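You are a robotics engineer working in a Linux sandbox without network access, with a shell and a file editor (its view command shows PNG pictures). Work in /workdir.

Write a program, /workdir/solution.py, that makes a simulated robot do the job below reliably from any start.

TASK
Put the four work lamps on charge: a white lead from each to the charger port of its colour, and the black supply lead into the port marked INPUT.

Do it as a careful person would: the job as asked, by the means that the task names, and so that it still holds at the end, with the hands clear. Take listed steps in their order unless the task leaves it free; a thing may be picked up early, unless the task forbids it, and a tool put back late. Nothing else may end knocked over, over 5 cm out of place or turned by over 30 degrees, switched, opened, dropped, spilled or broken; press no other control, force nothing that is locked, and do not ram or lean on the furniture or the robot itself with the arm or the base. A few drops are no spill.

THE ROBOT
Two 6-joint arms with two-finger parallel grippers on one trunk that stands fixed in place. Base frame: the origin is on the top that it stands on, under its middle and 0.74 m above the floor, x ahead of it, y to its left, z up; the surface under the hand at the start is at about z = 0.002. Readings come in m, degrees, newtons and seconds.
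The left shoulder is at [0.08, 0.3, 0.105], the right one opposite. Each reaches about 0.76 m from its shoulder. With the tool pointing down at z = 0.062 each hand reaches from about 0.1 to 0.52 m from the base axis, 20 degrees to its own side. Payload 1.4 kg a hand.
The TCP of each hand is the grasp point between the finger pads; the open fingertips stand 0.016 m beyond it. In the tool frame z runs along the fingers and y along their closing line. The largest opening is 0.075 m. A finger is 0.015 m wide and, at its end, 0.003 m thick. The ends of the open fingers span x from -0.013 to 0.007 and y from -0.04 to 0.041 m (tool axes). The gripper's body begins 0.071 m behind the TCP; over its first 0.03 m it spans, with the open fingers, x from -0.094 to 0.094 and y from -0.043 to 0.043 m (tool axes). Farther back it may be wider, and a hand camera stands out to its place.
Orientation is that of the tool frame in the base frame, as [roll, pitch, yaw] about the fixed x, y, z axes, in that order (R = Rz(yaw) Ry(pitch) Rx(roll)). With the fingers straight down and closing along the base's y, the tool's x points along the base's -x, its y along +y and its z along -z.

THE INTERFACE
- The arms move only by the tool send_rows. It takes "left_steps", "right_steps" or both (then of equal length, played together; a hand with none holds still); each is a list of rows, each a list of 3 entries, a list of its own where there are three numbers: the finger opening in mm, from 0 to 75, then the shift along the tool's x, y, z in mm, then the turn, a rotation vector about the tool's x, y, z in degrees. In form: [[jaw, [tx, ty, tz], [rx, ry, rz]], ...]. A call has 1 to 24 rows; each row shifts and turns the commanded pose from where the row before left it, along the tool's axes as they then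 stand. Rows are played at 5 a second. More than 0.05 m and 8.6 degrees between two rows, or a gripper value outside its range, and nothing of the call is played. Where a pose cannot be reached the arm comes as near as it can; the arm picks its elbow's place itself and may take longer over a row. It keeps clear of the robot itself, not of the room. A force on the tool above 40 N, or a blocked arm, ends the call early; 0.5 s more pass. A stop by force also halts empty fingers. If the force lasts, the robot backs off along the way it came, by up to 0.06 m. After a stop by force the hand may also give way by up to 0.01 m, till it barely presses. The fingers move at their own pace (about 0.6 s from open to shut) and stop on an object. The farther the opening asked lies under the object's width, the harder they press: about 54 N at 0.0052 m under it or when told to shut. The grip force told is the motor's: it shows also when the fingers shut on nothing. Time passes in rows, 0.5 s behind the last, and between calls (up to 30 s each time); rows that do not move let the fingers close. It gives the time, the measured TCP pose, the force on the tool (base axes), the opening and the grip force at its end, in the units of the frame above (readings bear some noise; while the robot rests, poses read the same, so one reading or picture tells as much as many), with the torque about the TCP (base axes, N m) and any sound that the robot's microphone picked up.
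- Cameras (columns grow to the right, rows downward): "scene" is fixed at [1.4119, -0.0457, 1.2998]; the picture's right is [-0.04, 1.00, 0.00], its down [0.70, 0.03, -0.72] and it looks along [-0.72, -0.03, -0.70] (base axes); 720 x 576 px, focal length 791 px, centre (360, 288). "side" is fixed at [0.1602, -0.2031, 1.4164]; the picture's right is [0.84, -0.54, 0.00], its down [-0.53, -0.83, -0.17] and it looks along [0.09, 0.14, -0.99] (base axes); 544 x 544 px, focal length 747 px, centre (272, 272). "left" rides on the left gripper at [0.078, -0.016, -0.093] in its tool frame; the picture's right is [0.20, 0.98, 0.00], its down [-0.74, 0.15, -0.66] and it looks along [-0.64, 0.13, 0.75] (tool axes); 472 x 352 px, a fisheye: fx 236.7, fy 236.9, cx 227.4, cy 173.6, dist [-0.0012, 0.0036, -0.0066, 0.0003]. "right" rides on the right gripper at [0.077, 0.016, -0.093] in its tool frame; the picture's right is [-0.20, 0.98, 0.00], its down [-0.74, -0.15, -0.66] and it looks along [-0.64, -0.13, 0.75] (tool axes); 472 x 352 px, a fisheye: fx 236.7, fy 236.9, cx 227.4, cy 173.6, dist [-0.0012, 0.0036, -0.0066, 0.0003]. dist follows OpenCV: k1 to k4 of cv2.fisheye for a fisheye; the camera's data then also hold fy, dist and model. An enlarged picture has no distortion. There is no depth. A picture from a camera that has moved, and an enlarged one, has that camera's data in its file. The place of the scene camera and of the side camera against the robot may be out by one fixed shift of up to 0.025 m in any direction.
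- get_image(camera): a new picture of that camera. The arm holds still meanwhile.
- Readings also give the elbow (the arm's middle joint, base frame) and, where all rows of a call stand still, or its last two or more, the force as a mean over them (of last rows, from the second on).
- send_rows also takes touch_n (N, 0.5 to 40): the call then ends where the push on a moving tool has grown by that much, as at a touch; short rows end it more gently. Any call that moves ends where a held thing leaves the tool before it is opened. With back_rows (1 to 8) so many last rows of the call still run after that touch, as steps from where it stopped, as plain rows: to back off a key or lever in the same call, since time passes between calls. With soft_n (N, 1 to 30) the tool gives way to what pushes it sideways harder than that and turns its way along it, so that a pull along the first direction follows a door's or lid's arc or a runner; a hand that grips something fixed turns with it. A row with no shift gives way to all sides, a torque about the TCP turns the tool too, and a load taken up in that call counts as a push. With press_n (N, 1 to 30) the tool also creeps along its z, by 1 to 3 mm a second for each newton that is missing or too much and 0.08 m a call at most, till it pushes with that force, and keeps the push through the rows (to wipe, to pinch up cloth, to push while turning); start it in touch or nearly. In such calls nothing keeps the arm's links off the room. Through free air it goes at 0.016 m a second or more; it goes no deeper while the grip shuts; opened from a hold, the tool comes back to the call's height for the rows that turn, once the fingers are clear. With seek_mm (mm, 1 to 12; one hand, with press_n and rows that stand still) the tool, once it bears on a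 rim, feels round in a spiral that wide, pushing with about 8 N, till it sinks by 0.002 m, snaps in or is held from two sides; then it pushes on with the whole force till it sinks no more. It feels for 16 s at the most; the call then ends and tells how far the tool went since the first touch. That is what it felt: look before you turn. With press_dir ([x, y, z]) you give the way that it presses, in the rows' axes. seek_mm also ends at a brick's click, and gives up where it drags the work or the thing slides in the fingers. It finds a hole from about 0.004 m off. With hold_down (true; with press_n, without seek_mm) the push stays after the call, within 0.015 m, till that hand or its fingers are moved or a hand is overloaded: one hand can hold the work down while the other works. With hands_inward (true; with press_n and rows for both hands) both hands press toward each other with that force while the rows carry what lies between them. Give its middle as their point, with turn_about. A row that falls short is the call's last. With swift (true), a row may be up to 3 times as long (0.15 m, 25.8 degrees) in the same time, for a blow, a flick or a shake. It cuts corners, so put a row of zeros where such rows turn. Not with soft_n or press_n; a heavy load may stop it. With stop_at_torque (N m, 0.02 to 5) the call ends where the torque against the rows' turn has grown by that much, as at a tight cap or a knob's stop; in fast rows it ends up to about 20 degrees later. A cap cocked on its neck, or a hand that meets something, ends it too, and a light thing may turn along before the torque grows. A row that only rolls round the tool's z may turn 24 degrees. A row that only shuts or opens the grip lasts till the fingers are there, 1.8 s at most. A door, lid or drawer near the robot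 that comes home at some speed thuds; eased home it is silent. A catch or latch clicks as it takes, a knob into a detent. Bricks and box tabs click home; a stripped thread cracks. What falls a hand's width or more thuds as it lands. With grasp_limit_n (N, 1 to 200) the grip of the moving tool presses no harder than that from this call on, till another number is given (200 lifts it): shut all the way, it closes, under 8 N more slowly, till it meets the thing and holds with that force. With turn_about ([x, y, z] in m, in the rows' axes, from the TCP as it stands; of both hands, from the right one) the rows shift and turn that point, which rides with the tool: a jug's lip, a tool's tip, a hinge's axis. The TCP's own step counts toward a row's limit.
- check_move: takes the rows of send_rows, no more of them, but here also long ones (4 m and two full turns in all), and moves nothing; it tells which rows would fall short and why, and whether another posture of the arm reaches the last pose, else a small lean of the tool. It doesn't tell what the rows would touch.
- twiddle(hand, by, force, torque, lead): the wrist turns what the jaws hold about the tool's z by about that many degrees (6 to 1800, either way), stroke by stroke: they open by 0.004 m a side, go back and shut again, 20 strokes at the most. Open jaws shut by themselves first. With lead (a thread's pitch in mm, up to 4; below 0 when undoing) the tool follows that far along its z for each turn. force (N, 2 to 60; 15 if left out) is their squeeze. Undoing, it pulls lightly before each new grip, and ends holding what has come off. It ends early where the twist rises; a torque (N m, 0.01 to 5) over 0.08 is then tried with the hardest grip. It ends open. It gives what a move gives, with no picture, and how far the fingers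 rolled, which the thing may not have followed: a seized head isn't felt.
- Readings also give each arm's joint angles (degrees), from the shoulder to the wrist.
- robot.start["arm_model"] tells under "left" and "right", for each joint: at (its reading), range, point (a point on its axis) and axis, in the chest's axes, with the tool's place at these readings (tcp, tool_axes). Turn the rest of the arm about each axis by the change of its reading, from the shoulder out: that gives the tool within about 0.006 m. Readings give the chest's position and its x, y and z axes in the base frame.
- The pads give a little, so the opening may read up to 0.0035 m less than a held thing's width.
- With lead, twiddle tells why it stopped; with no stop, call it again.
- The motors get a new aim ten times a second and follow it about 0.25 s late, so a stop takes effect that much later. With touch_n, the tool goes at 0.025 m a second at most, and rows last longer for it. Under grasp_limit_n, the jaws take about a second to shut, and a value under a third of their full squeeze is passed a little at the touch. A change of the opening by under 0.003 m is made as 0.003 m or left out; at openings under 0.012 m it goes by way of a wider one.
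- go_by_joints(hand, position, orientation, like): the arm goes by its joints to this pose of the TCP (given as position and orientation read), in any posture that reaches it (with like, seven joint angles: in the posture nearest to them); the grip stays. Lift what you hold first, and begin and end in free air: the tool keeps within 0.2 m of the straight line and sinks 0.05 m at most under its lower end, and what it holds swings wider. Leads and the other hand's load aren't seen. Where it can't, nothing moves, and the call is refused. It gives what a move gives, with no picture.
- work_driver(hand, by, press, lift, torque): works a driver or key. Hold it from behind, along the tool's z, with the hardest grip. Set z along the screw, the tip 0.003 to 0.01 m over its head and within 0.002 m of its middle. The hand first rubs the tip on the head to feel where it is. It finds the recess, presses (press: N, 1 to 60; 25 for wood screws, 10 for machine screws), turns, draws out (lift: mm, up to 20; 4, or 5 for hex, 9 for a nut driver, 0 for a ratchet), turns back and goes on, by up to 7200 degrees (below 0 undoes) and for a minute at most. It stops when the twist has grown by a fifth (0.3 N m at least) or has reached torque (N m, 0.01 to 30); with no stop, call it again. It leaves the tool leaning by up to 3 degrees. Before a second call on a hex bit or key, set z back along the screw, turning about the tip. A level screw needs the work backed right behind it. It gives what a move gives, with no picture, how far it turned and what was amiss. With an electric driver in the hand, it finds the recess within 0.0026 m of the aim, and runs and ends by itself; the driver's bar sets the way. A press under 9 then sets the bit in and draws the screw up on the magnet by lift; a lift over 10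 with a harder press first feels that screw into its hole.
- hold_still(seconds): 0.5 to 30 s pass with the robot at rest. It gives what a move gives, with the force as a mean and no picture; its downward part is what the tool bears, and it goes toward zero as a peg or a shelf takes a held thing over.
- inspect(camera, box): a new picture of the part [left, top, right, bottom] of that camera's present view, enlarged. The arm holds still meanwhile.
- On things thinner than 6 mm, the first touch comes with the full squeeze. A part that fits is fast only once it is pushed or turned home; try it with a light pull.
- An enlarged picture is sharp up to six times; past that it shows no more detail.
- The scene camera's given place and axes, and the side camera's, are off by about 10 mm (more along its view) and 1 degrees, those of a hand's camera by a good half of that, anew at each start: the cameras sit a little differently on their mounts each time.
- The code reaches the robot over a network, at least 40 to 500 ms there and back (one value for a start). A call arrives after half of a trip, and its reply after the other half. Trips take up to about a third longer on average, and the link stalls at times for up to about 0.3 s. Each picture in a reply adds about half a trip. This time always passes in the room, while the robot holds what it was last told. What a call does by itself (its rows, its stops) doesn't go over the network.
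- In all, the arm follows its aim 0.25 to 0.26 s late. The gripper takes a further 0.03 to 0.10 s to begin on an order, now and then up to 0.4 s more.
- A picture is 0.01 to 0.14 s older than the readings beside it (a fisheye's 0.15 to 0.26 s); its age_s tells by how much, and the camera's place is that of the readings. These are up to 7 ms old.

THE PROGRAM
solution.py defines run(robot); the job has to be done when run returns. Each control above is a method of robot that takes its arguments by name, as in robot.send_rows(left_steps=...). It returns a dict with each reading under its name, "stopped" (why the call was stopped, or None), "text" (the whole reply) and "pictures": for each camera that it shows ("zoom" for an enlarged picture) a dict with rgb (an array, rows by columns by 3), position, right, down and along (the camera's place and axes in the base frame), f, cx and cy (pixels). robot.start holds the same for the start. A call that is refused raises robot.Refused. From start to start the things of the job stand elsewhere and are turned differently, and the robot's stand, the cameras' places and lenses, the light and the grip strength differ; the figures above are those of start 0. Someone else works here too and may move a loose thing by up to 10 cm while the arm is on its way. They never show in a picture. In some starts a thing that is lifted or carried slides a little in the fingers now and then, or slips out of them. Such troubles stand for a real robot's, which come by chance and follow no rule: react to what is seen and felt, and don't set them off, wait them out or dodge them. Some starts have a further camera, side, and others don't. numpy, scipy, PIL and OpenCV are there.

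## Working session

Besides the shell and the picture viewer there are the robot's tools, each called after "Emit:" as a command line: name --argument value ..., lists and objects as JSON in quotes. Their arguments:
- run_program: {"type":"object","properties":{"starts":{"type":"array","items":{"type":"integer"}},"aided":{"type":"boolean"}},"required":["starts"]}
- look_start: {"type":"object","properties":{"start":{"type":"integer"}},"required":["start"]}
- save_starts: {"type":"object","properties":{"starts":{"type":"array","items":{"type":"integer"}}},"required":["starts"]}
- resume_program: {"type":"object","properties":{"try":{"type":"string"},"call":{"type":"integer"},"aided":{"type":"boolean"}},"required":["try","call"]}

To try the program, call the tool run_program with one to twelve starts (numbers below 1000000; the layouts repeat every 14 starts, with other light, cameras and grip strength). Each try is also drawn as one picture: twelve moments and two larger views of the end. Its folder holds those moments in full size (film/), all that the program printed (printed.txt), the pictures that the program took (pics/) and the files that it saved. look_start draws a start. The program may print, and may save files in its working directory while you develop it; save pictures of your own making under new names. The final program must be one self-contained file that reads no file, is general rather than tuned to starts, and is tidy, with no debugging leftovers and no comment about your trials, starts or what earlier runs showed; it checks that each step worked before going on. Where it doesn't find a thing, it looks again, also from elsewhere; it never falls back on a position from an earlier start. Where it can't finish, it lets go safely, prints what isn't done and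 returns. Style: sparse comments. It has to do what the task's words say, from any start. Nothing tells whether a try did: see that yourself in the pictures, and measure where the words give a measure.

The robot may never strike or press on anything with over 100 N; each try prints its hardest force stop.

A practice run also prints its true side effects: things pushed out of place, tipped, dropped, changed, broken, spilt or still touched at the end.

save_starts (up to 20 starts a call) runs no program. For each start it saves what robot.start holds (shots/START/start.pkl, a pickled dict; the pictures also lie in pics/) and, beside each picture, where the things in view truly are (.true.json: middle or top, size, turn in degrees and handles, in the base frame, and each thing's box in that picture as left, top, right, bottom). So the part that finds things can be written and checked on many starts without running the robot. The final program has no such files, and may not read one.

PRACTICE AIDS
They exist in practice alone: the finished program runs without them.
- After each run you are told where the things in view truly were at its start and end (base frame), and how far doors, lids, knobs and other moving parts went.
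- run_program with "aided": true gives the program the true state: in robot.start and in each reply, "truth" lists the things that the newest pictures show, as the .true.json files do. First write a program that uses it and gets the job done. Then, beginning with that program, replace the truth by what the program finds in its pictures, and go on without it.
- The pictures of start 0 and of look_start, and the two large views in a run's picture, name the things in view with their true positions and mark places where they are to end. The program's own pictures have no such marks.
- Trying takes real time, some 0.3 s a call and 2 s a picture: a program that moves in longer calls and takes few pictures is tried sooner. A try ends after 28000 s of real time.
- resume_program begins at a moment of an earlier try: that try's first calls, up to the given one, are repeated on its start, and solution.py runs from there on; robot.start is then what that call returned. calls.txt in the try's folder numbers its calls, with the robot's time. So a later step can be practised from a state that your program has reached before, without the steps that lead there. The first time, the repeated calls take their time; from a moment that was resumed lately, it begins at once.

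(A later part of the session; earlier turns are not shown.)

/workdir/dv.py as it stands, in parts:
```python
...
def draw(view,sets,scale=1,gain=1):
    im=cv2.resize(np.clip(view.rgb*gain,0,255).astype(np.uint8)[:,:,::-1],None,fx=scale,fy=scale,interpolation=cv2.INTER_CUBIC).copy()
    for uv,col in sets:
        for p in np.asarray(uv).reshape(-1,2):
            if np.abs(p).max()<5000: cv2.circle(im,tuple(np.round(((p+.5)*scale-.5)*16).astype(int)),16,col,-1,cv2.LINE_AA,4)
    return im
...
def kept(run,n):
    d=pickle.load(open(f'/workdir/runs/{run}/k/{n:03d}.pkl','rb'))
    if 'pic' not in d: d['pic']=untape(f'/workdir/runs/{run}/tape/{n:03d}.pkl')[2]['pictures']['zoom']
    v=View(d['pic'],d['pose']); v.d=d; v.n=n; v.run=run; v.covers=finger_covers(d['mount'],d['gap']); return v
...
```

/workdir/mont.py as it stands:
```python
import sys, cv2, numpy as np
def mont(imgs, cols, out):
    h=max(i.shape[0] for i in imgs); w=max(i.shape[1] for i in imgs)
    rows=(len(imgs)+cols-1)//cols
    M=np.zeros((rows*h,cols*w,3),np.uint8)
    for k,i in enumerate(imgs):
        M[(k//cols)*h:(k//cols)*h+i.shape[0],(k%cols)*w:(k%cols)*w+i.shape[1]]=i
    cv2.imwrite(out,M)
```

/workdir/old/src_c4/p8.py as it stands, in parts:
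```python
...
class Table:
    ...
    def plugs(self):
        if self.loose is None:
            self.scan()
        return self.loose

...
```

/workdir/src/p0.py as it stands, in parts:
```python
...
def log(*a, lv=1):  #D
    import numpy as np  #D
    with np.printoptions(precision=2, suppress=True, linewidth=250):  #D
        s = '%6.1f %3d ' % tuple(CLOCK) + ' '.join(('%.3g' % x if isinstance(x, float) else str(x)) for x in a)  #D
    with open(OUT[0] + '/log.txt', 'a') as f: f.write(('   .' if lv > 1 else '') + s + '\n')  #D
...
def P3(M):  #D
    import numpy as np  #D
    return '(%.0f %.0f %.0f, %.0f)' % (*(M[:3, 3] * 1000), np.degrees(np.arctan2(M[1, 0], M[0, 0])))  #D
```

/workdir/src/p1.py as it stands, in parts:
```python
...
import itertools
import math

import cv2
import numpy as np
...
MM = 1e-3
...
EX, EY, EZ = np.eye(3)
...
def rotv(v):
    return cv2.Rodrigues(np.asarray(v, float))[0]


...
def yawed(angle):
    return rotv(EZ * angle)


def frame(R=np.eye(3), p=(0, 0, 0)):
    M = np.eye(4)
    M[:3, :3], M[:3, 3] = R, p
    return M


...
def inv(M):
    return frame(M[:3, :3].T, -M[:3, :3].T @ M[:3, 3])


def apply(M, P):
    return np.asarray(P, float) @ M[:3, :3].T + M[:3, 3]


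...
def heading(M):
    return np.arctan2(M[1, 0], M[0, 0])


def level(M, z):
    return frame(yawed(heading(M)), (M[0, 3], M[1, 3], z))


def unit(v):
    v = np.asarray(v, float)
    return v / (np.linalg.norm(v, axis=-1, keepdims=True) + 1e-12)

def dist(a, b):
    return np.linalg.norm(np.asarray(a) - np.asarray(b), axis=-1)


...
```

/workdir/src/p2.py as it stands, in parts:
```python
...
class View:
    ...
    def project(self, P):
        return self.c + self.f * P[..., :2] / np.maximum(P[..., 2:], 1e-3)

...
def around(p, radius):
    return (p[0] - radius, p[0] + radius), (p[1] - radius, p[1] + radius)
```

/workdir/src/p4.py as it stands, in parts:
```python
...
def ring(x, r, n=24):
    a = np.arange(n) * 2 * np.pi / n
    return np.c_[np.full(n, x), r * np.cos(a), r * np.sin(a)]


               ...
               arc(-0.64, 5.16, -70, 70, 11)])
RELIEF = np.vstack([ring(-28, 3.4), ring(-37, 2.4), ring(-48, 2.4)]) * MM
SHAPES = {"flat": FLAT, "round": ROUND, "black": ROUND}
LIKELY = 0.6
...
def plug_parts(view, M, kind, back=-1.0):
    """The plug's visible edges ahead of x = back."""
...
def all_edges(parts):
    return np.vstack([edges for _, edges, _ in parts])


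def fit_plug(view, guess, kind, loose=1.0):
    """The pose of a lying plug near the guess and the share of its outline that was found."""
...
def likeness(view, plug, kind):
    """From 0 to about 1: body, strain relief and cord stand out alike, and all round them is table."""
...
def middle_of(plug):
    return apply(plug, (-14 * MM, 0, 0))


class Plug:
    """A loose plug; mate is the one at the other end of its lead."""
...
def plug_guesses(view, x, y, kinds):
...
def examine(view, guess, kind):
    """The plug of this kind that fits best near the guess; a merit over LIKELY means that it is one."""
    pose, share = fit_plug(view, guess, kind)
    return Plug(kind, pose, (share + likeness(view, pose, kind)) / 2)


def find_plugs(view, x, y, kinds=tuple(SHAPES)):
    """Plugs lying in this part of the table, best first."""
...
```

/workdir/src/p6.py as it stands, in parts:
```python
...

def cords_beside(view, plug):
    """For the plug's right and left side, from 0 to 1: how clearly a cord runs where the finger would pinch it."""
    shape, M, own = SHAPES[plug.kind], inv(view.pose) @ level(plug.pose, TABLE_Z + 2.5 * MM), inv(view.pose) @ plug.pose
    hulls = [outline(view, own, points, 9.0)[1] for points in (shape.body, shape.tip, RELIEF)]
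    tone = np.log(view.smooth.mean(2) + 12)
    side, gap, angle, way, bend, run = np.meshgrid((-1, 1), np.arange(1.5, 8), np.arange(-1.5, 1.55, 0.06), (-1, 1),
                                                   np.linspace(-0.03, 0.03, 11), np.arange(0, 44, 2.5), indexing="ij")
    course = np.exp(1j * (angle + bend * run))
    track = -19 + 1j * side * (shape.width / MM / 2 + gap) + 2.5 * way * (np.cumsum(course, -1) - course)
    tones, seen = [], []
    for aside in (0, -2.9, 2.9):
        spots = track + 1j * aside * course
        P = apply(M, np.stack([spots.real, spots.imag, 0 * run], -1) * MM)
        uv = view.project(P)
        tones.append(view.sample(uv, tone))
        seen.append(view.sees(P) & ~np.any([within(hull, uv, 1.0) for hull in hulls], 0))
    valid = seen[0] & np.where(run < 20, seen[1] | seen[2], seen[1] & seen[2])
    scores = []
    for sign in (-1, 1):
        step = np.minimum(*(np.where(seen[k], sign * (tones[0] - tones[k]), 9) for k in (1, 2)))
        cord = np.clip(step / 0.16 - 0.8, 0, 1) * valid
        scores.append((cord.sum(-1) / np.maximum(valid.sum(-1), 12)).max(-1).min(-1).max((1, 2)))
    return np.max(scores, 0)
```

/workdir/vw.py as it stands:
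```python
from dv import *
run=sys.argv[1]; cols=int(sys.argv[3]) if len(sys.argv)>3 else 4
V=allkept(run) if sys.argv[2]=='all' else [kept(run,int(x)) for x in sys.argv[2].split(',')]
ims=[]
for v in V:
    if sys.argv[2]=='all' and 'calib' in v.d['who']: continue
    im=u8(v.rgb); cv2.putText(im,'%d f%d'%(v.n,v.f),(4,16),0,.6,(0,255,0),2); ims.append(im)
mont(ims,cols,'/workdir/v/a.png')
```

```bash
cd /workdir && python - <<'E'
import glob,re,numpy as np
np.set_printoptions(precision=2,suppress=True,linewidth=200)
R=[]
for r in sorted(glob.glob('/workdir/runs/02[25]_start*')):
    L=open(r+'/log.txt').read().splitlines()
    for i,l in enumerate(L):
        if ' gap ' in l and 'hover' in L[i-2]:
            e=[float(x) for x in re.findall(r'-?\d+\.?\d*',L[i-1].split('err')[1].split(']')[0])]
            h=[float(x) for x in re.findall(r'-?\d+\.?\d*',L[i-2].split('hover')[1])]
            R.append([float(l.split()[3])]+e+h)
R=np.array(R)
for k,m in (('round',R[:,0]<10),('flat',R[:,0]>10)):
    print(k,m.sum()); print(np.percentile(R[m],[0,5,25,50,75,95,100],axis=0))
E
```

```text
round 77
[[ 8.3  -2.93 -1.48  3.76 -1.49 -2.95 -1.08 12.15 -2.3  18.29  2.26  0.69]
 [ 8.4  -2.15 -1.15  3.92 -0.79 -1.16 -0.77 13.98 -1.77 24.51  4.9   0.89]
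 [ 8.5  -1.31 -0.48  4.36 -0.32 -0.58 -0.18 16.52 -1.07 27.2   6.73  0.93]
 [ 8.6  -0.47  0.07  4.51 -0.13 -0.21 -0.01 17.17 -0.21 29.07  7.12  0.94]
 [ 8.6   0.1   0.58  4.78  0.16  0.1   0.28 18.42  0.81 30.27  7.51  0.96]
 [ 8.7   0.88  1.47  5.54  0.67  0.53  0.78 19.7   2.1  31.6   8.18  0.98]
 [ 8.7   3.16  2.08  8.39  0.9   1.39  7.03 24.76  2.43 34.43 12.2   1.  ]]
flat 99
[[ 14.8   -5.67  -3.88   3.71  -5.21 -15.69  -1.7   12.07  -2.56  19.61   0.86   0.71]
 [ 15.    -2.47  -1.74   4.    -2.28 -12.52  -0.93  13.98  -2.28  23.45   4.72   0.9 ]
 [ 15.    -1.4   -0.78   4.25  -0.79  -0.5   -0.33  15.45  -1.1   28.13   6.36   0.98]
 [ 15.1   -0.67   0.08   4.5   -0.24  -0.02   0.    16.73  -0.39  29.74   7.     0.99]
 [ 15.2   -0.11   0.72   4.72   0.2    0.33   0.23  17.5    0.8   30.62   7.88   1.  ]
 [ 15.31   0.83   1.49   5.18   0.79   1.51   0.71  19.53   2.15  32.52   9.63   1.  ]
 [ 15.5    2.11   2.37   9.39   2.41   6.2    7.75  21.     3.51  36.07  12.2    1.  ]]
```

```bash
cd /workdir && python - <<'E'
import glob,re,numpy as np
np.set_printoptions(precision=1,suppress=True,linewidth=200)
R=[];W=[]
for r in sorted(glob.glob('/workdir/runs/02[25]_start*')):
    L=open(r+'/log.txt').read().splitlines()
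    for i,l in enumerate(L):
        if 'serve/insert/sight' in l and ' move ' in L[i-1]:
            es=[]
            for j in (i-1,)+tuple(k for k in range(i,i+5) if ' move ' in L[k])[:1]:
                es.append(np.linalg.norm([float(x) for x in re.findall(r'-?\d+\.?\d*',L[j].split('err')[1].split(']')[0])]))
            R.append(es); W.append((r[-11:],l.split()[2]))
R=np.array([r for r in R if len(r)==2]); print(np.percentile(R,[50,75,90,95,100],axis=0))
for k in np.argsort(-R.max(1))[:10]: print(W[k],R[k])
E
```

```text
[[ 2.4  2.1]
 [ 3.3  3. ]
 [ 4.1  4. ]
 [ 5.1  5.3]
 [22.3 16.7]]
('025_start40', '354') [22.3 16.7]
('022_start33', '229') [8.6 5.1]
('025_start40', '567') [3.9 8.2]
('022_start38', '113') [3.3 7.4]
('025_start39', '554') [1.5 6.9]
('022_start32', '611') [2.2 6.3]
('022_start37', '357') [6.3 2. ]
('025_start29', '197') [6.3 3.3]
('022_start32', '633') [1.7 6.2]
('025_start41', '493') [5.6 1.9]
```

```bash
cd /workdir && cp -r src old/src_c6 && grep -l "find_plugs\|plugs_in" t*.py | xargs ls -lt | head -5; cat t45.py; cat $(grep -l "find_plugs\|plugs_in" t*.py | xargs ls -t | head -2)
```

```text
-rw-r--r-- 1 agent agent 424 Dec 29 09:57 t27.py
-rw-r--r-- 1 agent agent 883 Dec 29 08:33 t18.py
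from dv import *
import re
def picks(runs):
    out=[]
    for f in sorted(sum((glob.glob(f'runs/{r}_start*/log.txt') for r in runs),[])):
        run=f.split('/')[1]; cur=None
        for l in open(f):
            m=re.search(r'(\d+) refind (\w+) .*-> \((.*?), (.*?)\)',l)
            if m:
                cur=dict(run=run,n=int(m[1]),kind=m[2],pose=frame(yawed(np.radians(float(m[4]))),np.array(m[3].split(),float)/1000)); out.append(cur)
            m=re.search(r'(\d+) hover \[(.*?)\]',l)
            if m: h=np.array(m[2].split(),float); cur['hover']=int(m[1]); cur['rel']=frame(rotv(np.radians(h[:3])),h[3:]/1000)@HELD
            m=re.search(r'(\d+) hold (\w+) \[(.*?)\] (\S+) (\S+)',l)
            if m and cur and 'hold' not in cur: cur['hold']=np.array(m[3].split(),float)
    return out
if __name__=='__main__':
    P=[p for p in picks(['021','022','025']) if 'hold' in p and 'hover' in p]
    res=[]
    for p in P:
        v=kept(p['run'],p['hover']); g=v.pose@inv(v.d['mount'])@p['rel']; g=level(g,TABLE_Z+SHAPES[p['kind']].height/2)
        row=[p['hold'][1]]
        for loose,pitch,up in ((2,0,0),(8,0,0),(8,0.2,0.003)):
            M,s=fit_plug(v,shift(z=up)@g@frame(rotv(EY*pitch)),p['kind'],loose)
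            row+=[np.degrees(np.arcsin(-M[2,0])),M[2,3]*1000,s]
        res.append(row)
        if abs(row[0])>3 or abs(row[4])>4 or abs(row[7])>4.5: print(p['run'],p['hover'],p['kind'],np.array(row))
    res=np.array(res); ok=np.abs(res[:,0])<3
    for k in ('flat','round','black'):
        s=ok&np.array([p['kind']==k for p in P]); print(k,s.sum(),res[s].mean(0),res[s].std(0))
from dv import *
from multiprocessing import Pool
cv2.setNumThreads(1)
def job(a):
    run,n=a; v=sview(run,n); c=v.pose[:3,3]; t=time.time()
    F=find_plugs(v,(max(0.15,c[0]-0.01),min(0.5,c[0]+0.27)),(c[1]-0.2,c[1]+0.2))
    return run,n,[(p.merit,p.kind,p.pose) for p in F],time.time()-t
if __name__=='__main__':
    R=Pool(2).map(job,[(r,n) for r in SURV for n in(7,13,15,25,27)])
    pickle.dump(R,open('fp.pkl','wb'))
from dv import *
import time
def truth(st):
    out={}
    for f in glob.glob(f'shots/{st%14}/pics/*.true.json'):
        d=json.load(open(f)); d=d if isinstance(d,list) else d.get('things',d)
        for t in d:
            if 'plug' in t['name']: out[tuple(t['middle'])]=t
    return list(out.values())
ims=[]
for st in(2,7,10):
    for i,v in enumerate(allkept(f'009_start{st}')):
        if v.d['box'] is not None: continue
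        t=time.time(); c=v.pose[:3,3]
        P=find_plugs(v,(c[0]-.03,0.47),(c[1]-.2,c[1]+.2))
        print(st,i,*[f'{k[0]}{m:.2f}{(middle_of(M)[:2]*1000).round()}{np.degrees(wrap(heading(M)-np.pi)):.0f}' for m,k,M in P],round(time.time()-t,1))
        ims.append(draw(v,[(v.trace(inv(v.pose)@M,e)[0],dict(flat=(0,255,0),round=(0,0,255),black=(0,255,255))[k]) for m,k,M in P for _,e,_ in plug_parts(v,inv(v.pose)@M,k)[1:]])[:260])
mont(ims,4,'v/a.png')
```

```bash
cd /workdir && cat t28.py 2>/dev/null | head -40; python vw.py 025_start40 766,772,775,781,783,785,807,809 4 2>&1 | tail -1; grep "refind$" runs/025_start40/log.txt | tail -12
```

```text
from dv import *
R=pickle.load(open('fp.pkl','rb')); bad=[]; good=[]; miss=[]
#(sys.argv[1]) if len(sys.argv)>1 else pickle.load(open('w.pkl','rb'))
def crop(v,M,txt,kind=None):
    P=apply(inv(v.pose),middle_of(M)); uv=v.project(P); s=v.f/np.linalg.norm(P)*0.05
    im=draw(v,[(v.project(apply(inv(v.pose)@M,all_edges(plug_parts(v,inv(v.pose)@M,kind))[::3,:3])),(0,255,0))] if kind else [],2)
    im=cv2.resize(cv2.getRectSubPix(im,(int(4*s),int(4*s)),tuple(map(float,2*uv))),(150,150),interpolation=cv2.INTER_AREA); cv2.putText(im,txt,(2,12),0,.4,(0,255,255),1); return im
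for run,n,F0,t in R:
    v=sview(run,n); T=true_plugs(int(run[-2:])); hit=set(); F=[]
    F=F0
    for m,k,M in F:
        d=[dist(apply(M,(-.0135,0,0))[:2],c[:2]) for _,c,_ in T]; i=int(np.argmin(d))
        ok=d[i]<0.038 and T[i][0]==k and abs(wrap(heading(M)-T[i][2]))<0.3
        if ok: hit.add(i); good.append((m,k,d[i]))
        else: bad.append((m,crop(v,M,'%s/%d %s %.2f'%(run[-2:],n,k,m),k)))
    for i,(k,c,a) in enumerate(T):
        M=frame(yawed(a),c)@shift(.0135); P=apply(inv(v.pose),patch(M,(-55,28),(-25,25)))
        if i not in hit and v.sees(P).all() and v.sees(apply(inv(v.pose),c)) and c[0]-v.pose[0,3]<0.24 and abs(c[1]-v.pose[1,3])<.17: miss.append(crop(v,M,'MISS %s/%d %s'%(run[-2:],n,k)))
print('good',len(good),'bad',len(bad),'miss',len(miss),'time',np.mean([r[3] for r in R]))
for k in SHAPES: print(k,np.percentile([g[0] for g in good if g[1]==k],[0,5,25,50,95]))
mont([b[1] for b in sorted(bad,key=lambda b:-b[0])[:20]]+miss[:20],10,'v/a.png')
   . 953.2 781 pic 781 right fetch/pick/refind
   . 955.9 783 pic 783 right fetch/pick/refind
   . 958.6 785 pic 785 right fetch/pick/refind
 958.6 785 TROUBLE serve a plug is not where it lay serve/fetch/pick/refind
   .1022.3 807 pic 807 right fetch/pick/refind
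   .1024.9 809 pic 809 right fetch/pick/refind
   .1027.4 811 pic 811 right fetch/pick/refind
1027.4 811 TROUBLE serve a plug is not where it lay serve/fetch/pick/refind
   .1092.9 833 pic 833 right fetch/pick/refind
   .1095.7 835 pic 835 right fetch/pick/refind
   .1098.6 837 pic 837 right fetch/pick/refind
1098.6 837 TROUBLE serve a plug is not where it lay serve/fetch/pick/refind
```

View /workdir/v/a.png

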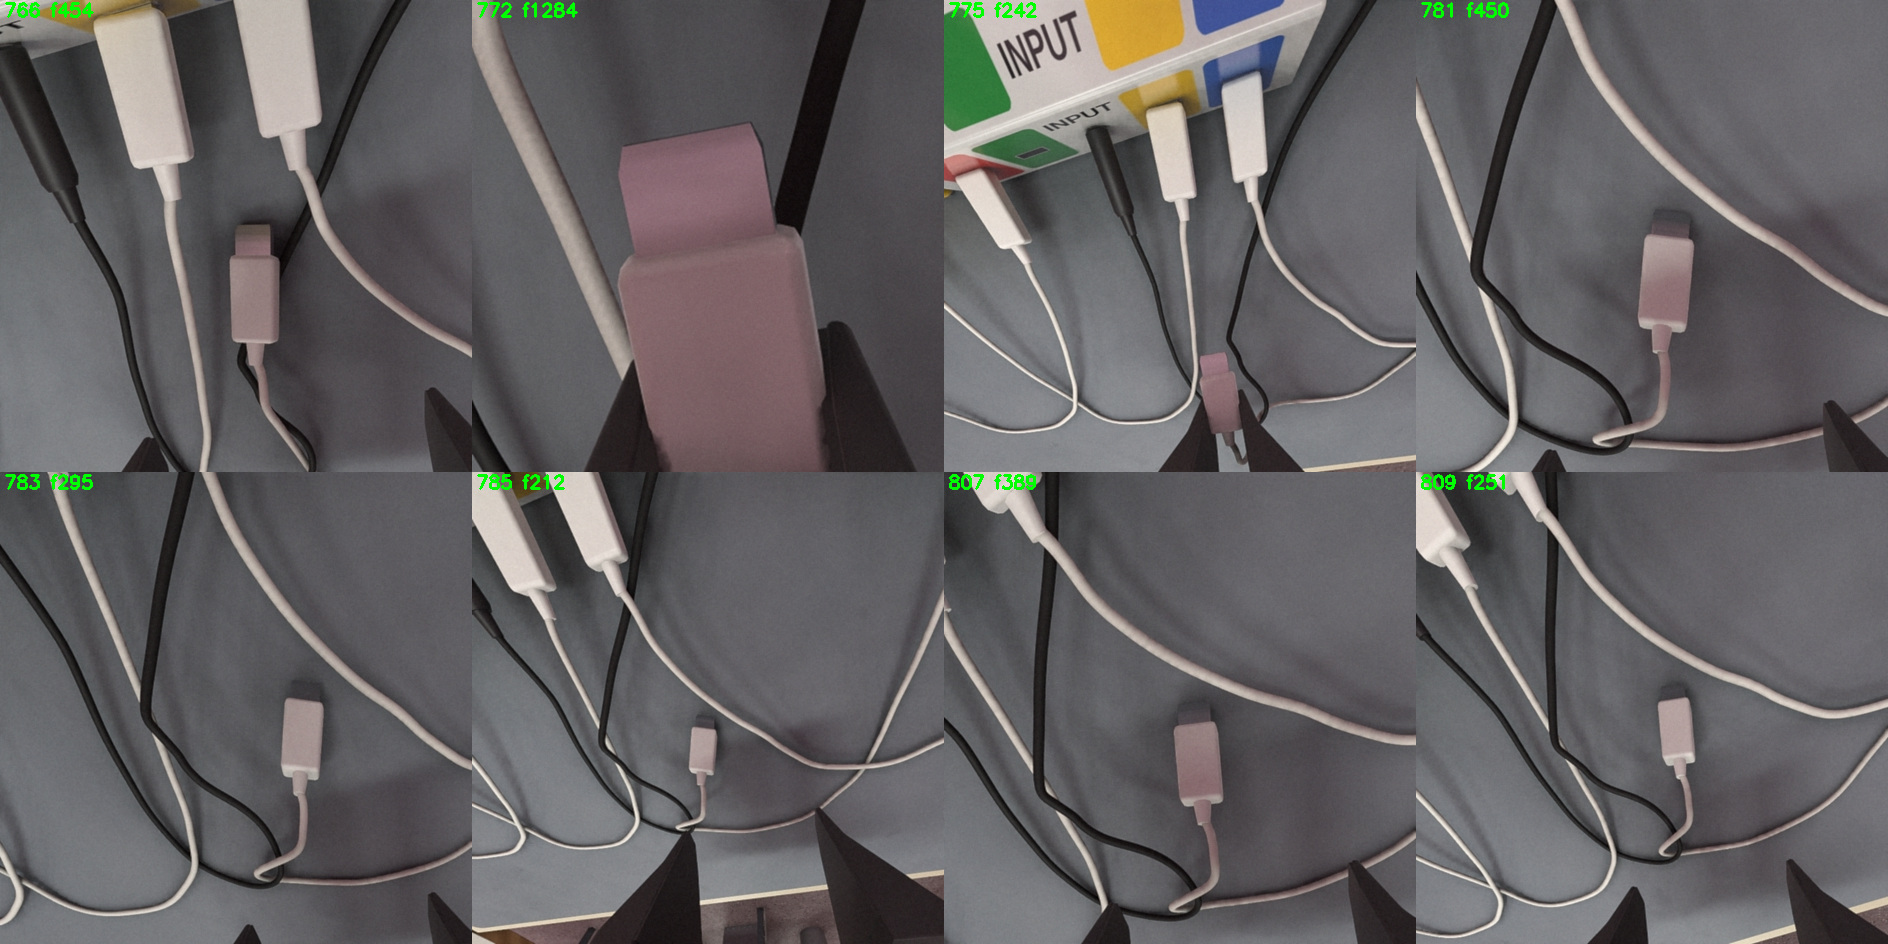

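```bash
cd /workdir && python - <<'E'
import re
def sub(f,a,b,n=1):
    s=open(f).read(); assert s.count(a)>=1,(f,a); assert n!=1 or s.count(a)==1,(f,a,s.count(a)); open(f,'w').write(s.replace(a,b))
sub('src/p1.py','import math\n','import math\nimport re\n')
sub('src/p1.py','''def level(M, z):
    return frame(yawed(heading(M)), (M[0, 3], M[1, 3], z))
''','''def level(M, z):
    return frame(yawed(heading(M)), (M[0, 3], M[1, 3], z))


def pitched(angle):
    return frame(rotv(EY * angle))
''')
sub('src/p4.py','RELIEF = np.vstack([ring(-28, 3.4), ring(-37, 2.4), ring(-48, 2.4)]) * MM\n','')
s=open('src/p6.py').read(); i=s.index('def cords_beside'); open('src/p6.py','w').write(s[:i])
sub('src/p4.py','''    pose, share = fit_plug(view, guess, kind)
    return Plug(kind, pose, (share + likeness(view, pose, kind)) / 2)
''','''    plugs = []
    for pitch, loose, doubt in ((0.0, 1.0, 0.0), (0.28, 4.0, 0.04)):
        pose, share = fit_plug(view, guess @ pitched(pitch), kind, loose)
        plugs.append(Plug(kind, pose, (share + likeness(view, pose, kind)) / 2 - doubt))
        if not 0.42 < plugs[0].merit < 0.75:
            break
    return max(plugs, key=lambda plug: plug.merit)
''')
E
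cat > t49.py <<'E'
from dv import *
ims=[]
for n in (766,781,783,785,807,809,811,833,835,837):
    v=kept('025_start40',n); c=(0.284,-0.074) if n==766 else (0.327,-0.037); t=time.time()
    F=find_plugs(v,*around(c,0.075),['flat','round'])
    print(n,[(p.kind,P3(p.pose),round(p.merit,2),round(np.degrees(np.arcsin(-p.pose[2,0])))) for p in F],round(time.time()-t,1))
E
python t49.py; cp fp.pkl fp_old.pkl; python t28.py; time python t27.py; python t28.py
```

```text
766 [('flat', '(284 -74 8, 168)', np.float64(0.74), 19)] 1.5
781 [('flat', '(319 -39 7, 162)', np.float64(0.66), 32)] 1.5
783 [('flat', '(318 -39 6, 161)', np.float64(0.66), 30)] 1.7
785 [] 0.9
807 [] 1.1
809 [] 1.9
811 [] 1.6
833 [('flat', '(319 -40 7, 160)', np.float64(0.65), 24)] 1.3
835 [] 1.7
837 [] 1.6
good 208 bad 2 miss 2 time 2.9320055280412944
flat [0.69 0.72 0.82 0.89 0.97]
round [0.6  0.67 0.76 0.83 0.92]
black [0.75 0.75 0.76 0.79 0.84]
good 208 bad 2 miss 2 time 4.7663350752421785
flat [0.69 0.73 0.82 0.89 0.97]
round [0.6  0.67 0.76 0.83 0.92]
black [0.75 0.75 0.76 0.79 0.84]
real	2m53.129s
user	5m23.270s
sys	0m2.015s
```

```bash
cd /workdir && cat > t50.py <<'E'
from dv import *
ims=[]
for n in (781,783,785,807,809,811,833,835):
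    v=kept('025_start40',n); c=(0.327,-0.037)
    G=[g for k,g in plug_guesses(v,*around(c,0.075),['flat']) if dist(middle_of(g)[:2],c)<0.025 and g[0,0]<0]
    best=None
    for g in G[:2]:
        row=[P3(g),'%.2f'%likeness(v,g,'flat')]
        for pitch,loose in ((0,1),(0.28,4),(0.28,8),(0.45,4)):
            M,s=fit_plug(v,g@pitched(pitch),'flat',loose); l=likeness(v,M,'flat')
            row.append('| %.0f z%.0f s%.2f l%.2f'%(np.degrees(np.arcsin(-M[2,0])),M[2,3]*1e3,s,l))
            if best is None or s>best[0]: best=s,M
        print(n,*row)
    M=inv(v.pose)@best[1]; im=draw(v,[(v.project(apply(M,all_edges(plug_parts(v,M,'flat'))[:,:3])),(0,255,0))],3)
    ims.append(cv2.getRectSubPix(im,(450,450),tuple(map(float,3*v.project(apply(M,(-0.02,0,0)))))))
mont(ims,4,'v/a.png')
E
python t50.py
```

```text
781 (321 -41 7, 160) 0.50 | -0 z9 s0.65 l0.45 | 32 z7 s0.93 l0.47 | 34 z9 s0.90 l0.46 | 34 z8 s0.90 l0.46
783 (318 -40 7, 160) 0.62 | -0 z6 s0.44 l0.55 | 30 z6 s0.80 l0.59 | 32 z7 s0.77 l0.61 | 31 z7 s0.79 l0.60
785 (321 -40 7, 150) 0.68 | 0 z8 s0.71 l0.42 | 22 z4 s0.78 l0.43 | 28 z5 s0.80 l0.44 | 29 z5 s0.79 l0.50
807 (321 -39 7, 150) 0.65 | -0 z7 s0.59 l0.51 | 21 z10 s0.70 l0.50 | 22 z10 s0.69 l0.50 | 37 z8 s0.84 l0.59
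809 (316 -37 7, 150) 0.67 | 0 z6 s0.50 l0.58 | 25 z7 s0.67 l0.59 | 30 z10 s0.69 l0.60 | 29 z10 s0.70 l0.60
811 (317 -40 7, 150) 0.72 | 1 z9 s0.69 l0.45 | 18 z5 s0.68 l0.37 | 28 z7 s0.77 l0.29 | 29 z7 s0.73 l0.29
833 (320 -39 7, 150) 0.61 | 1 z10 s0.63 l0.53 | 24 z7 s0.86 l0.52 | 30 z8 s0.90 l0.52 | 33 z9 s0.85 l0.54
835 (319 -39 7, 150) 0.64 | 0 z6 s0.58 l0.57 | 23 z7 s0.66 l0.58 | 28 z9 s0.67 l0.60 | 33 z8 s0.81 l0.63
```

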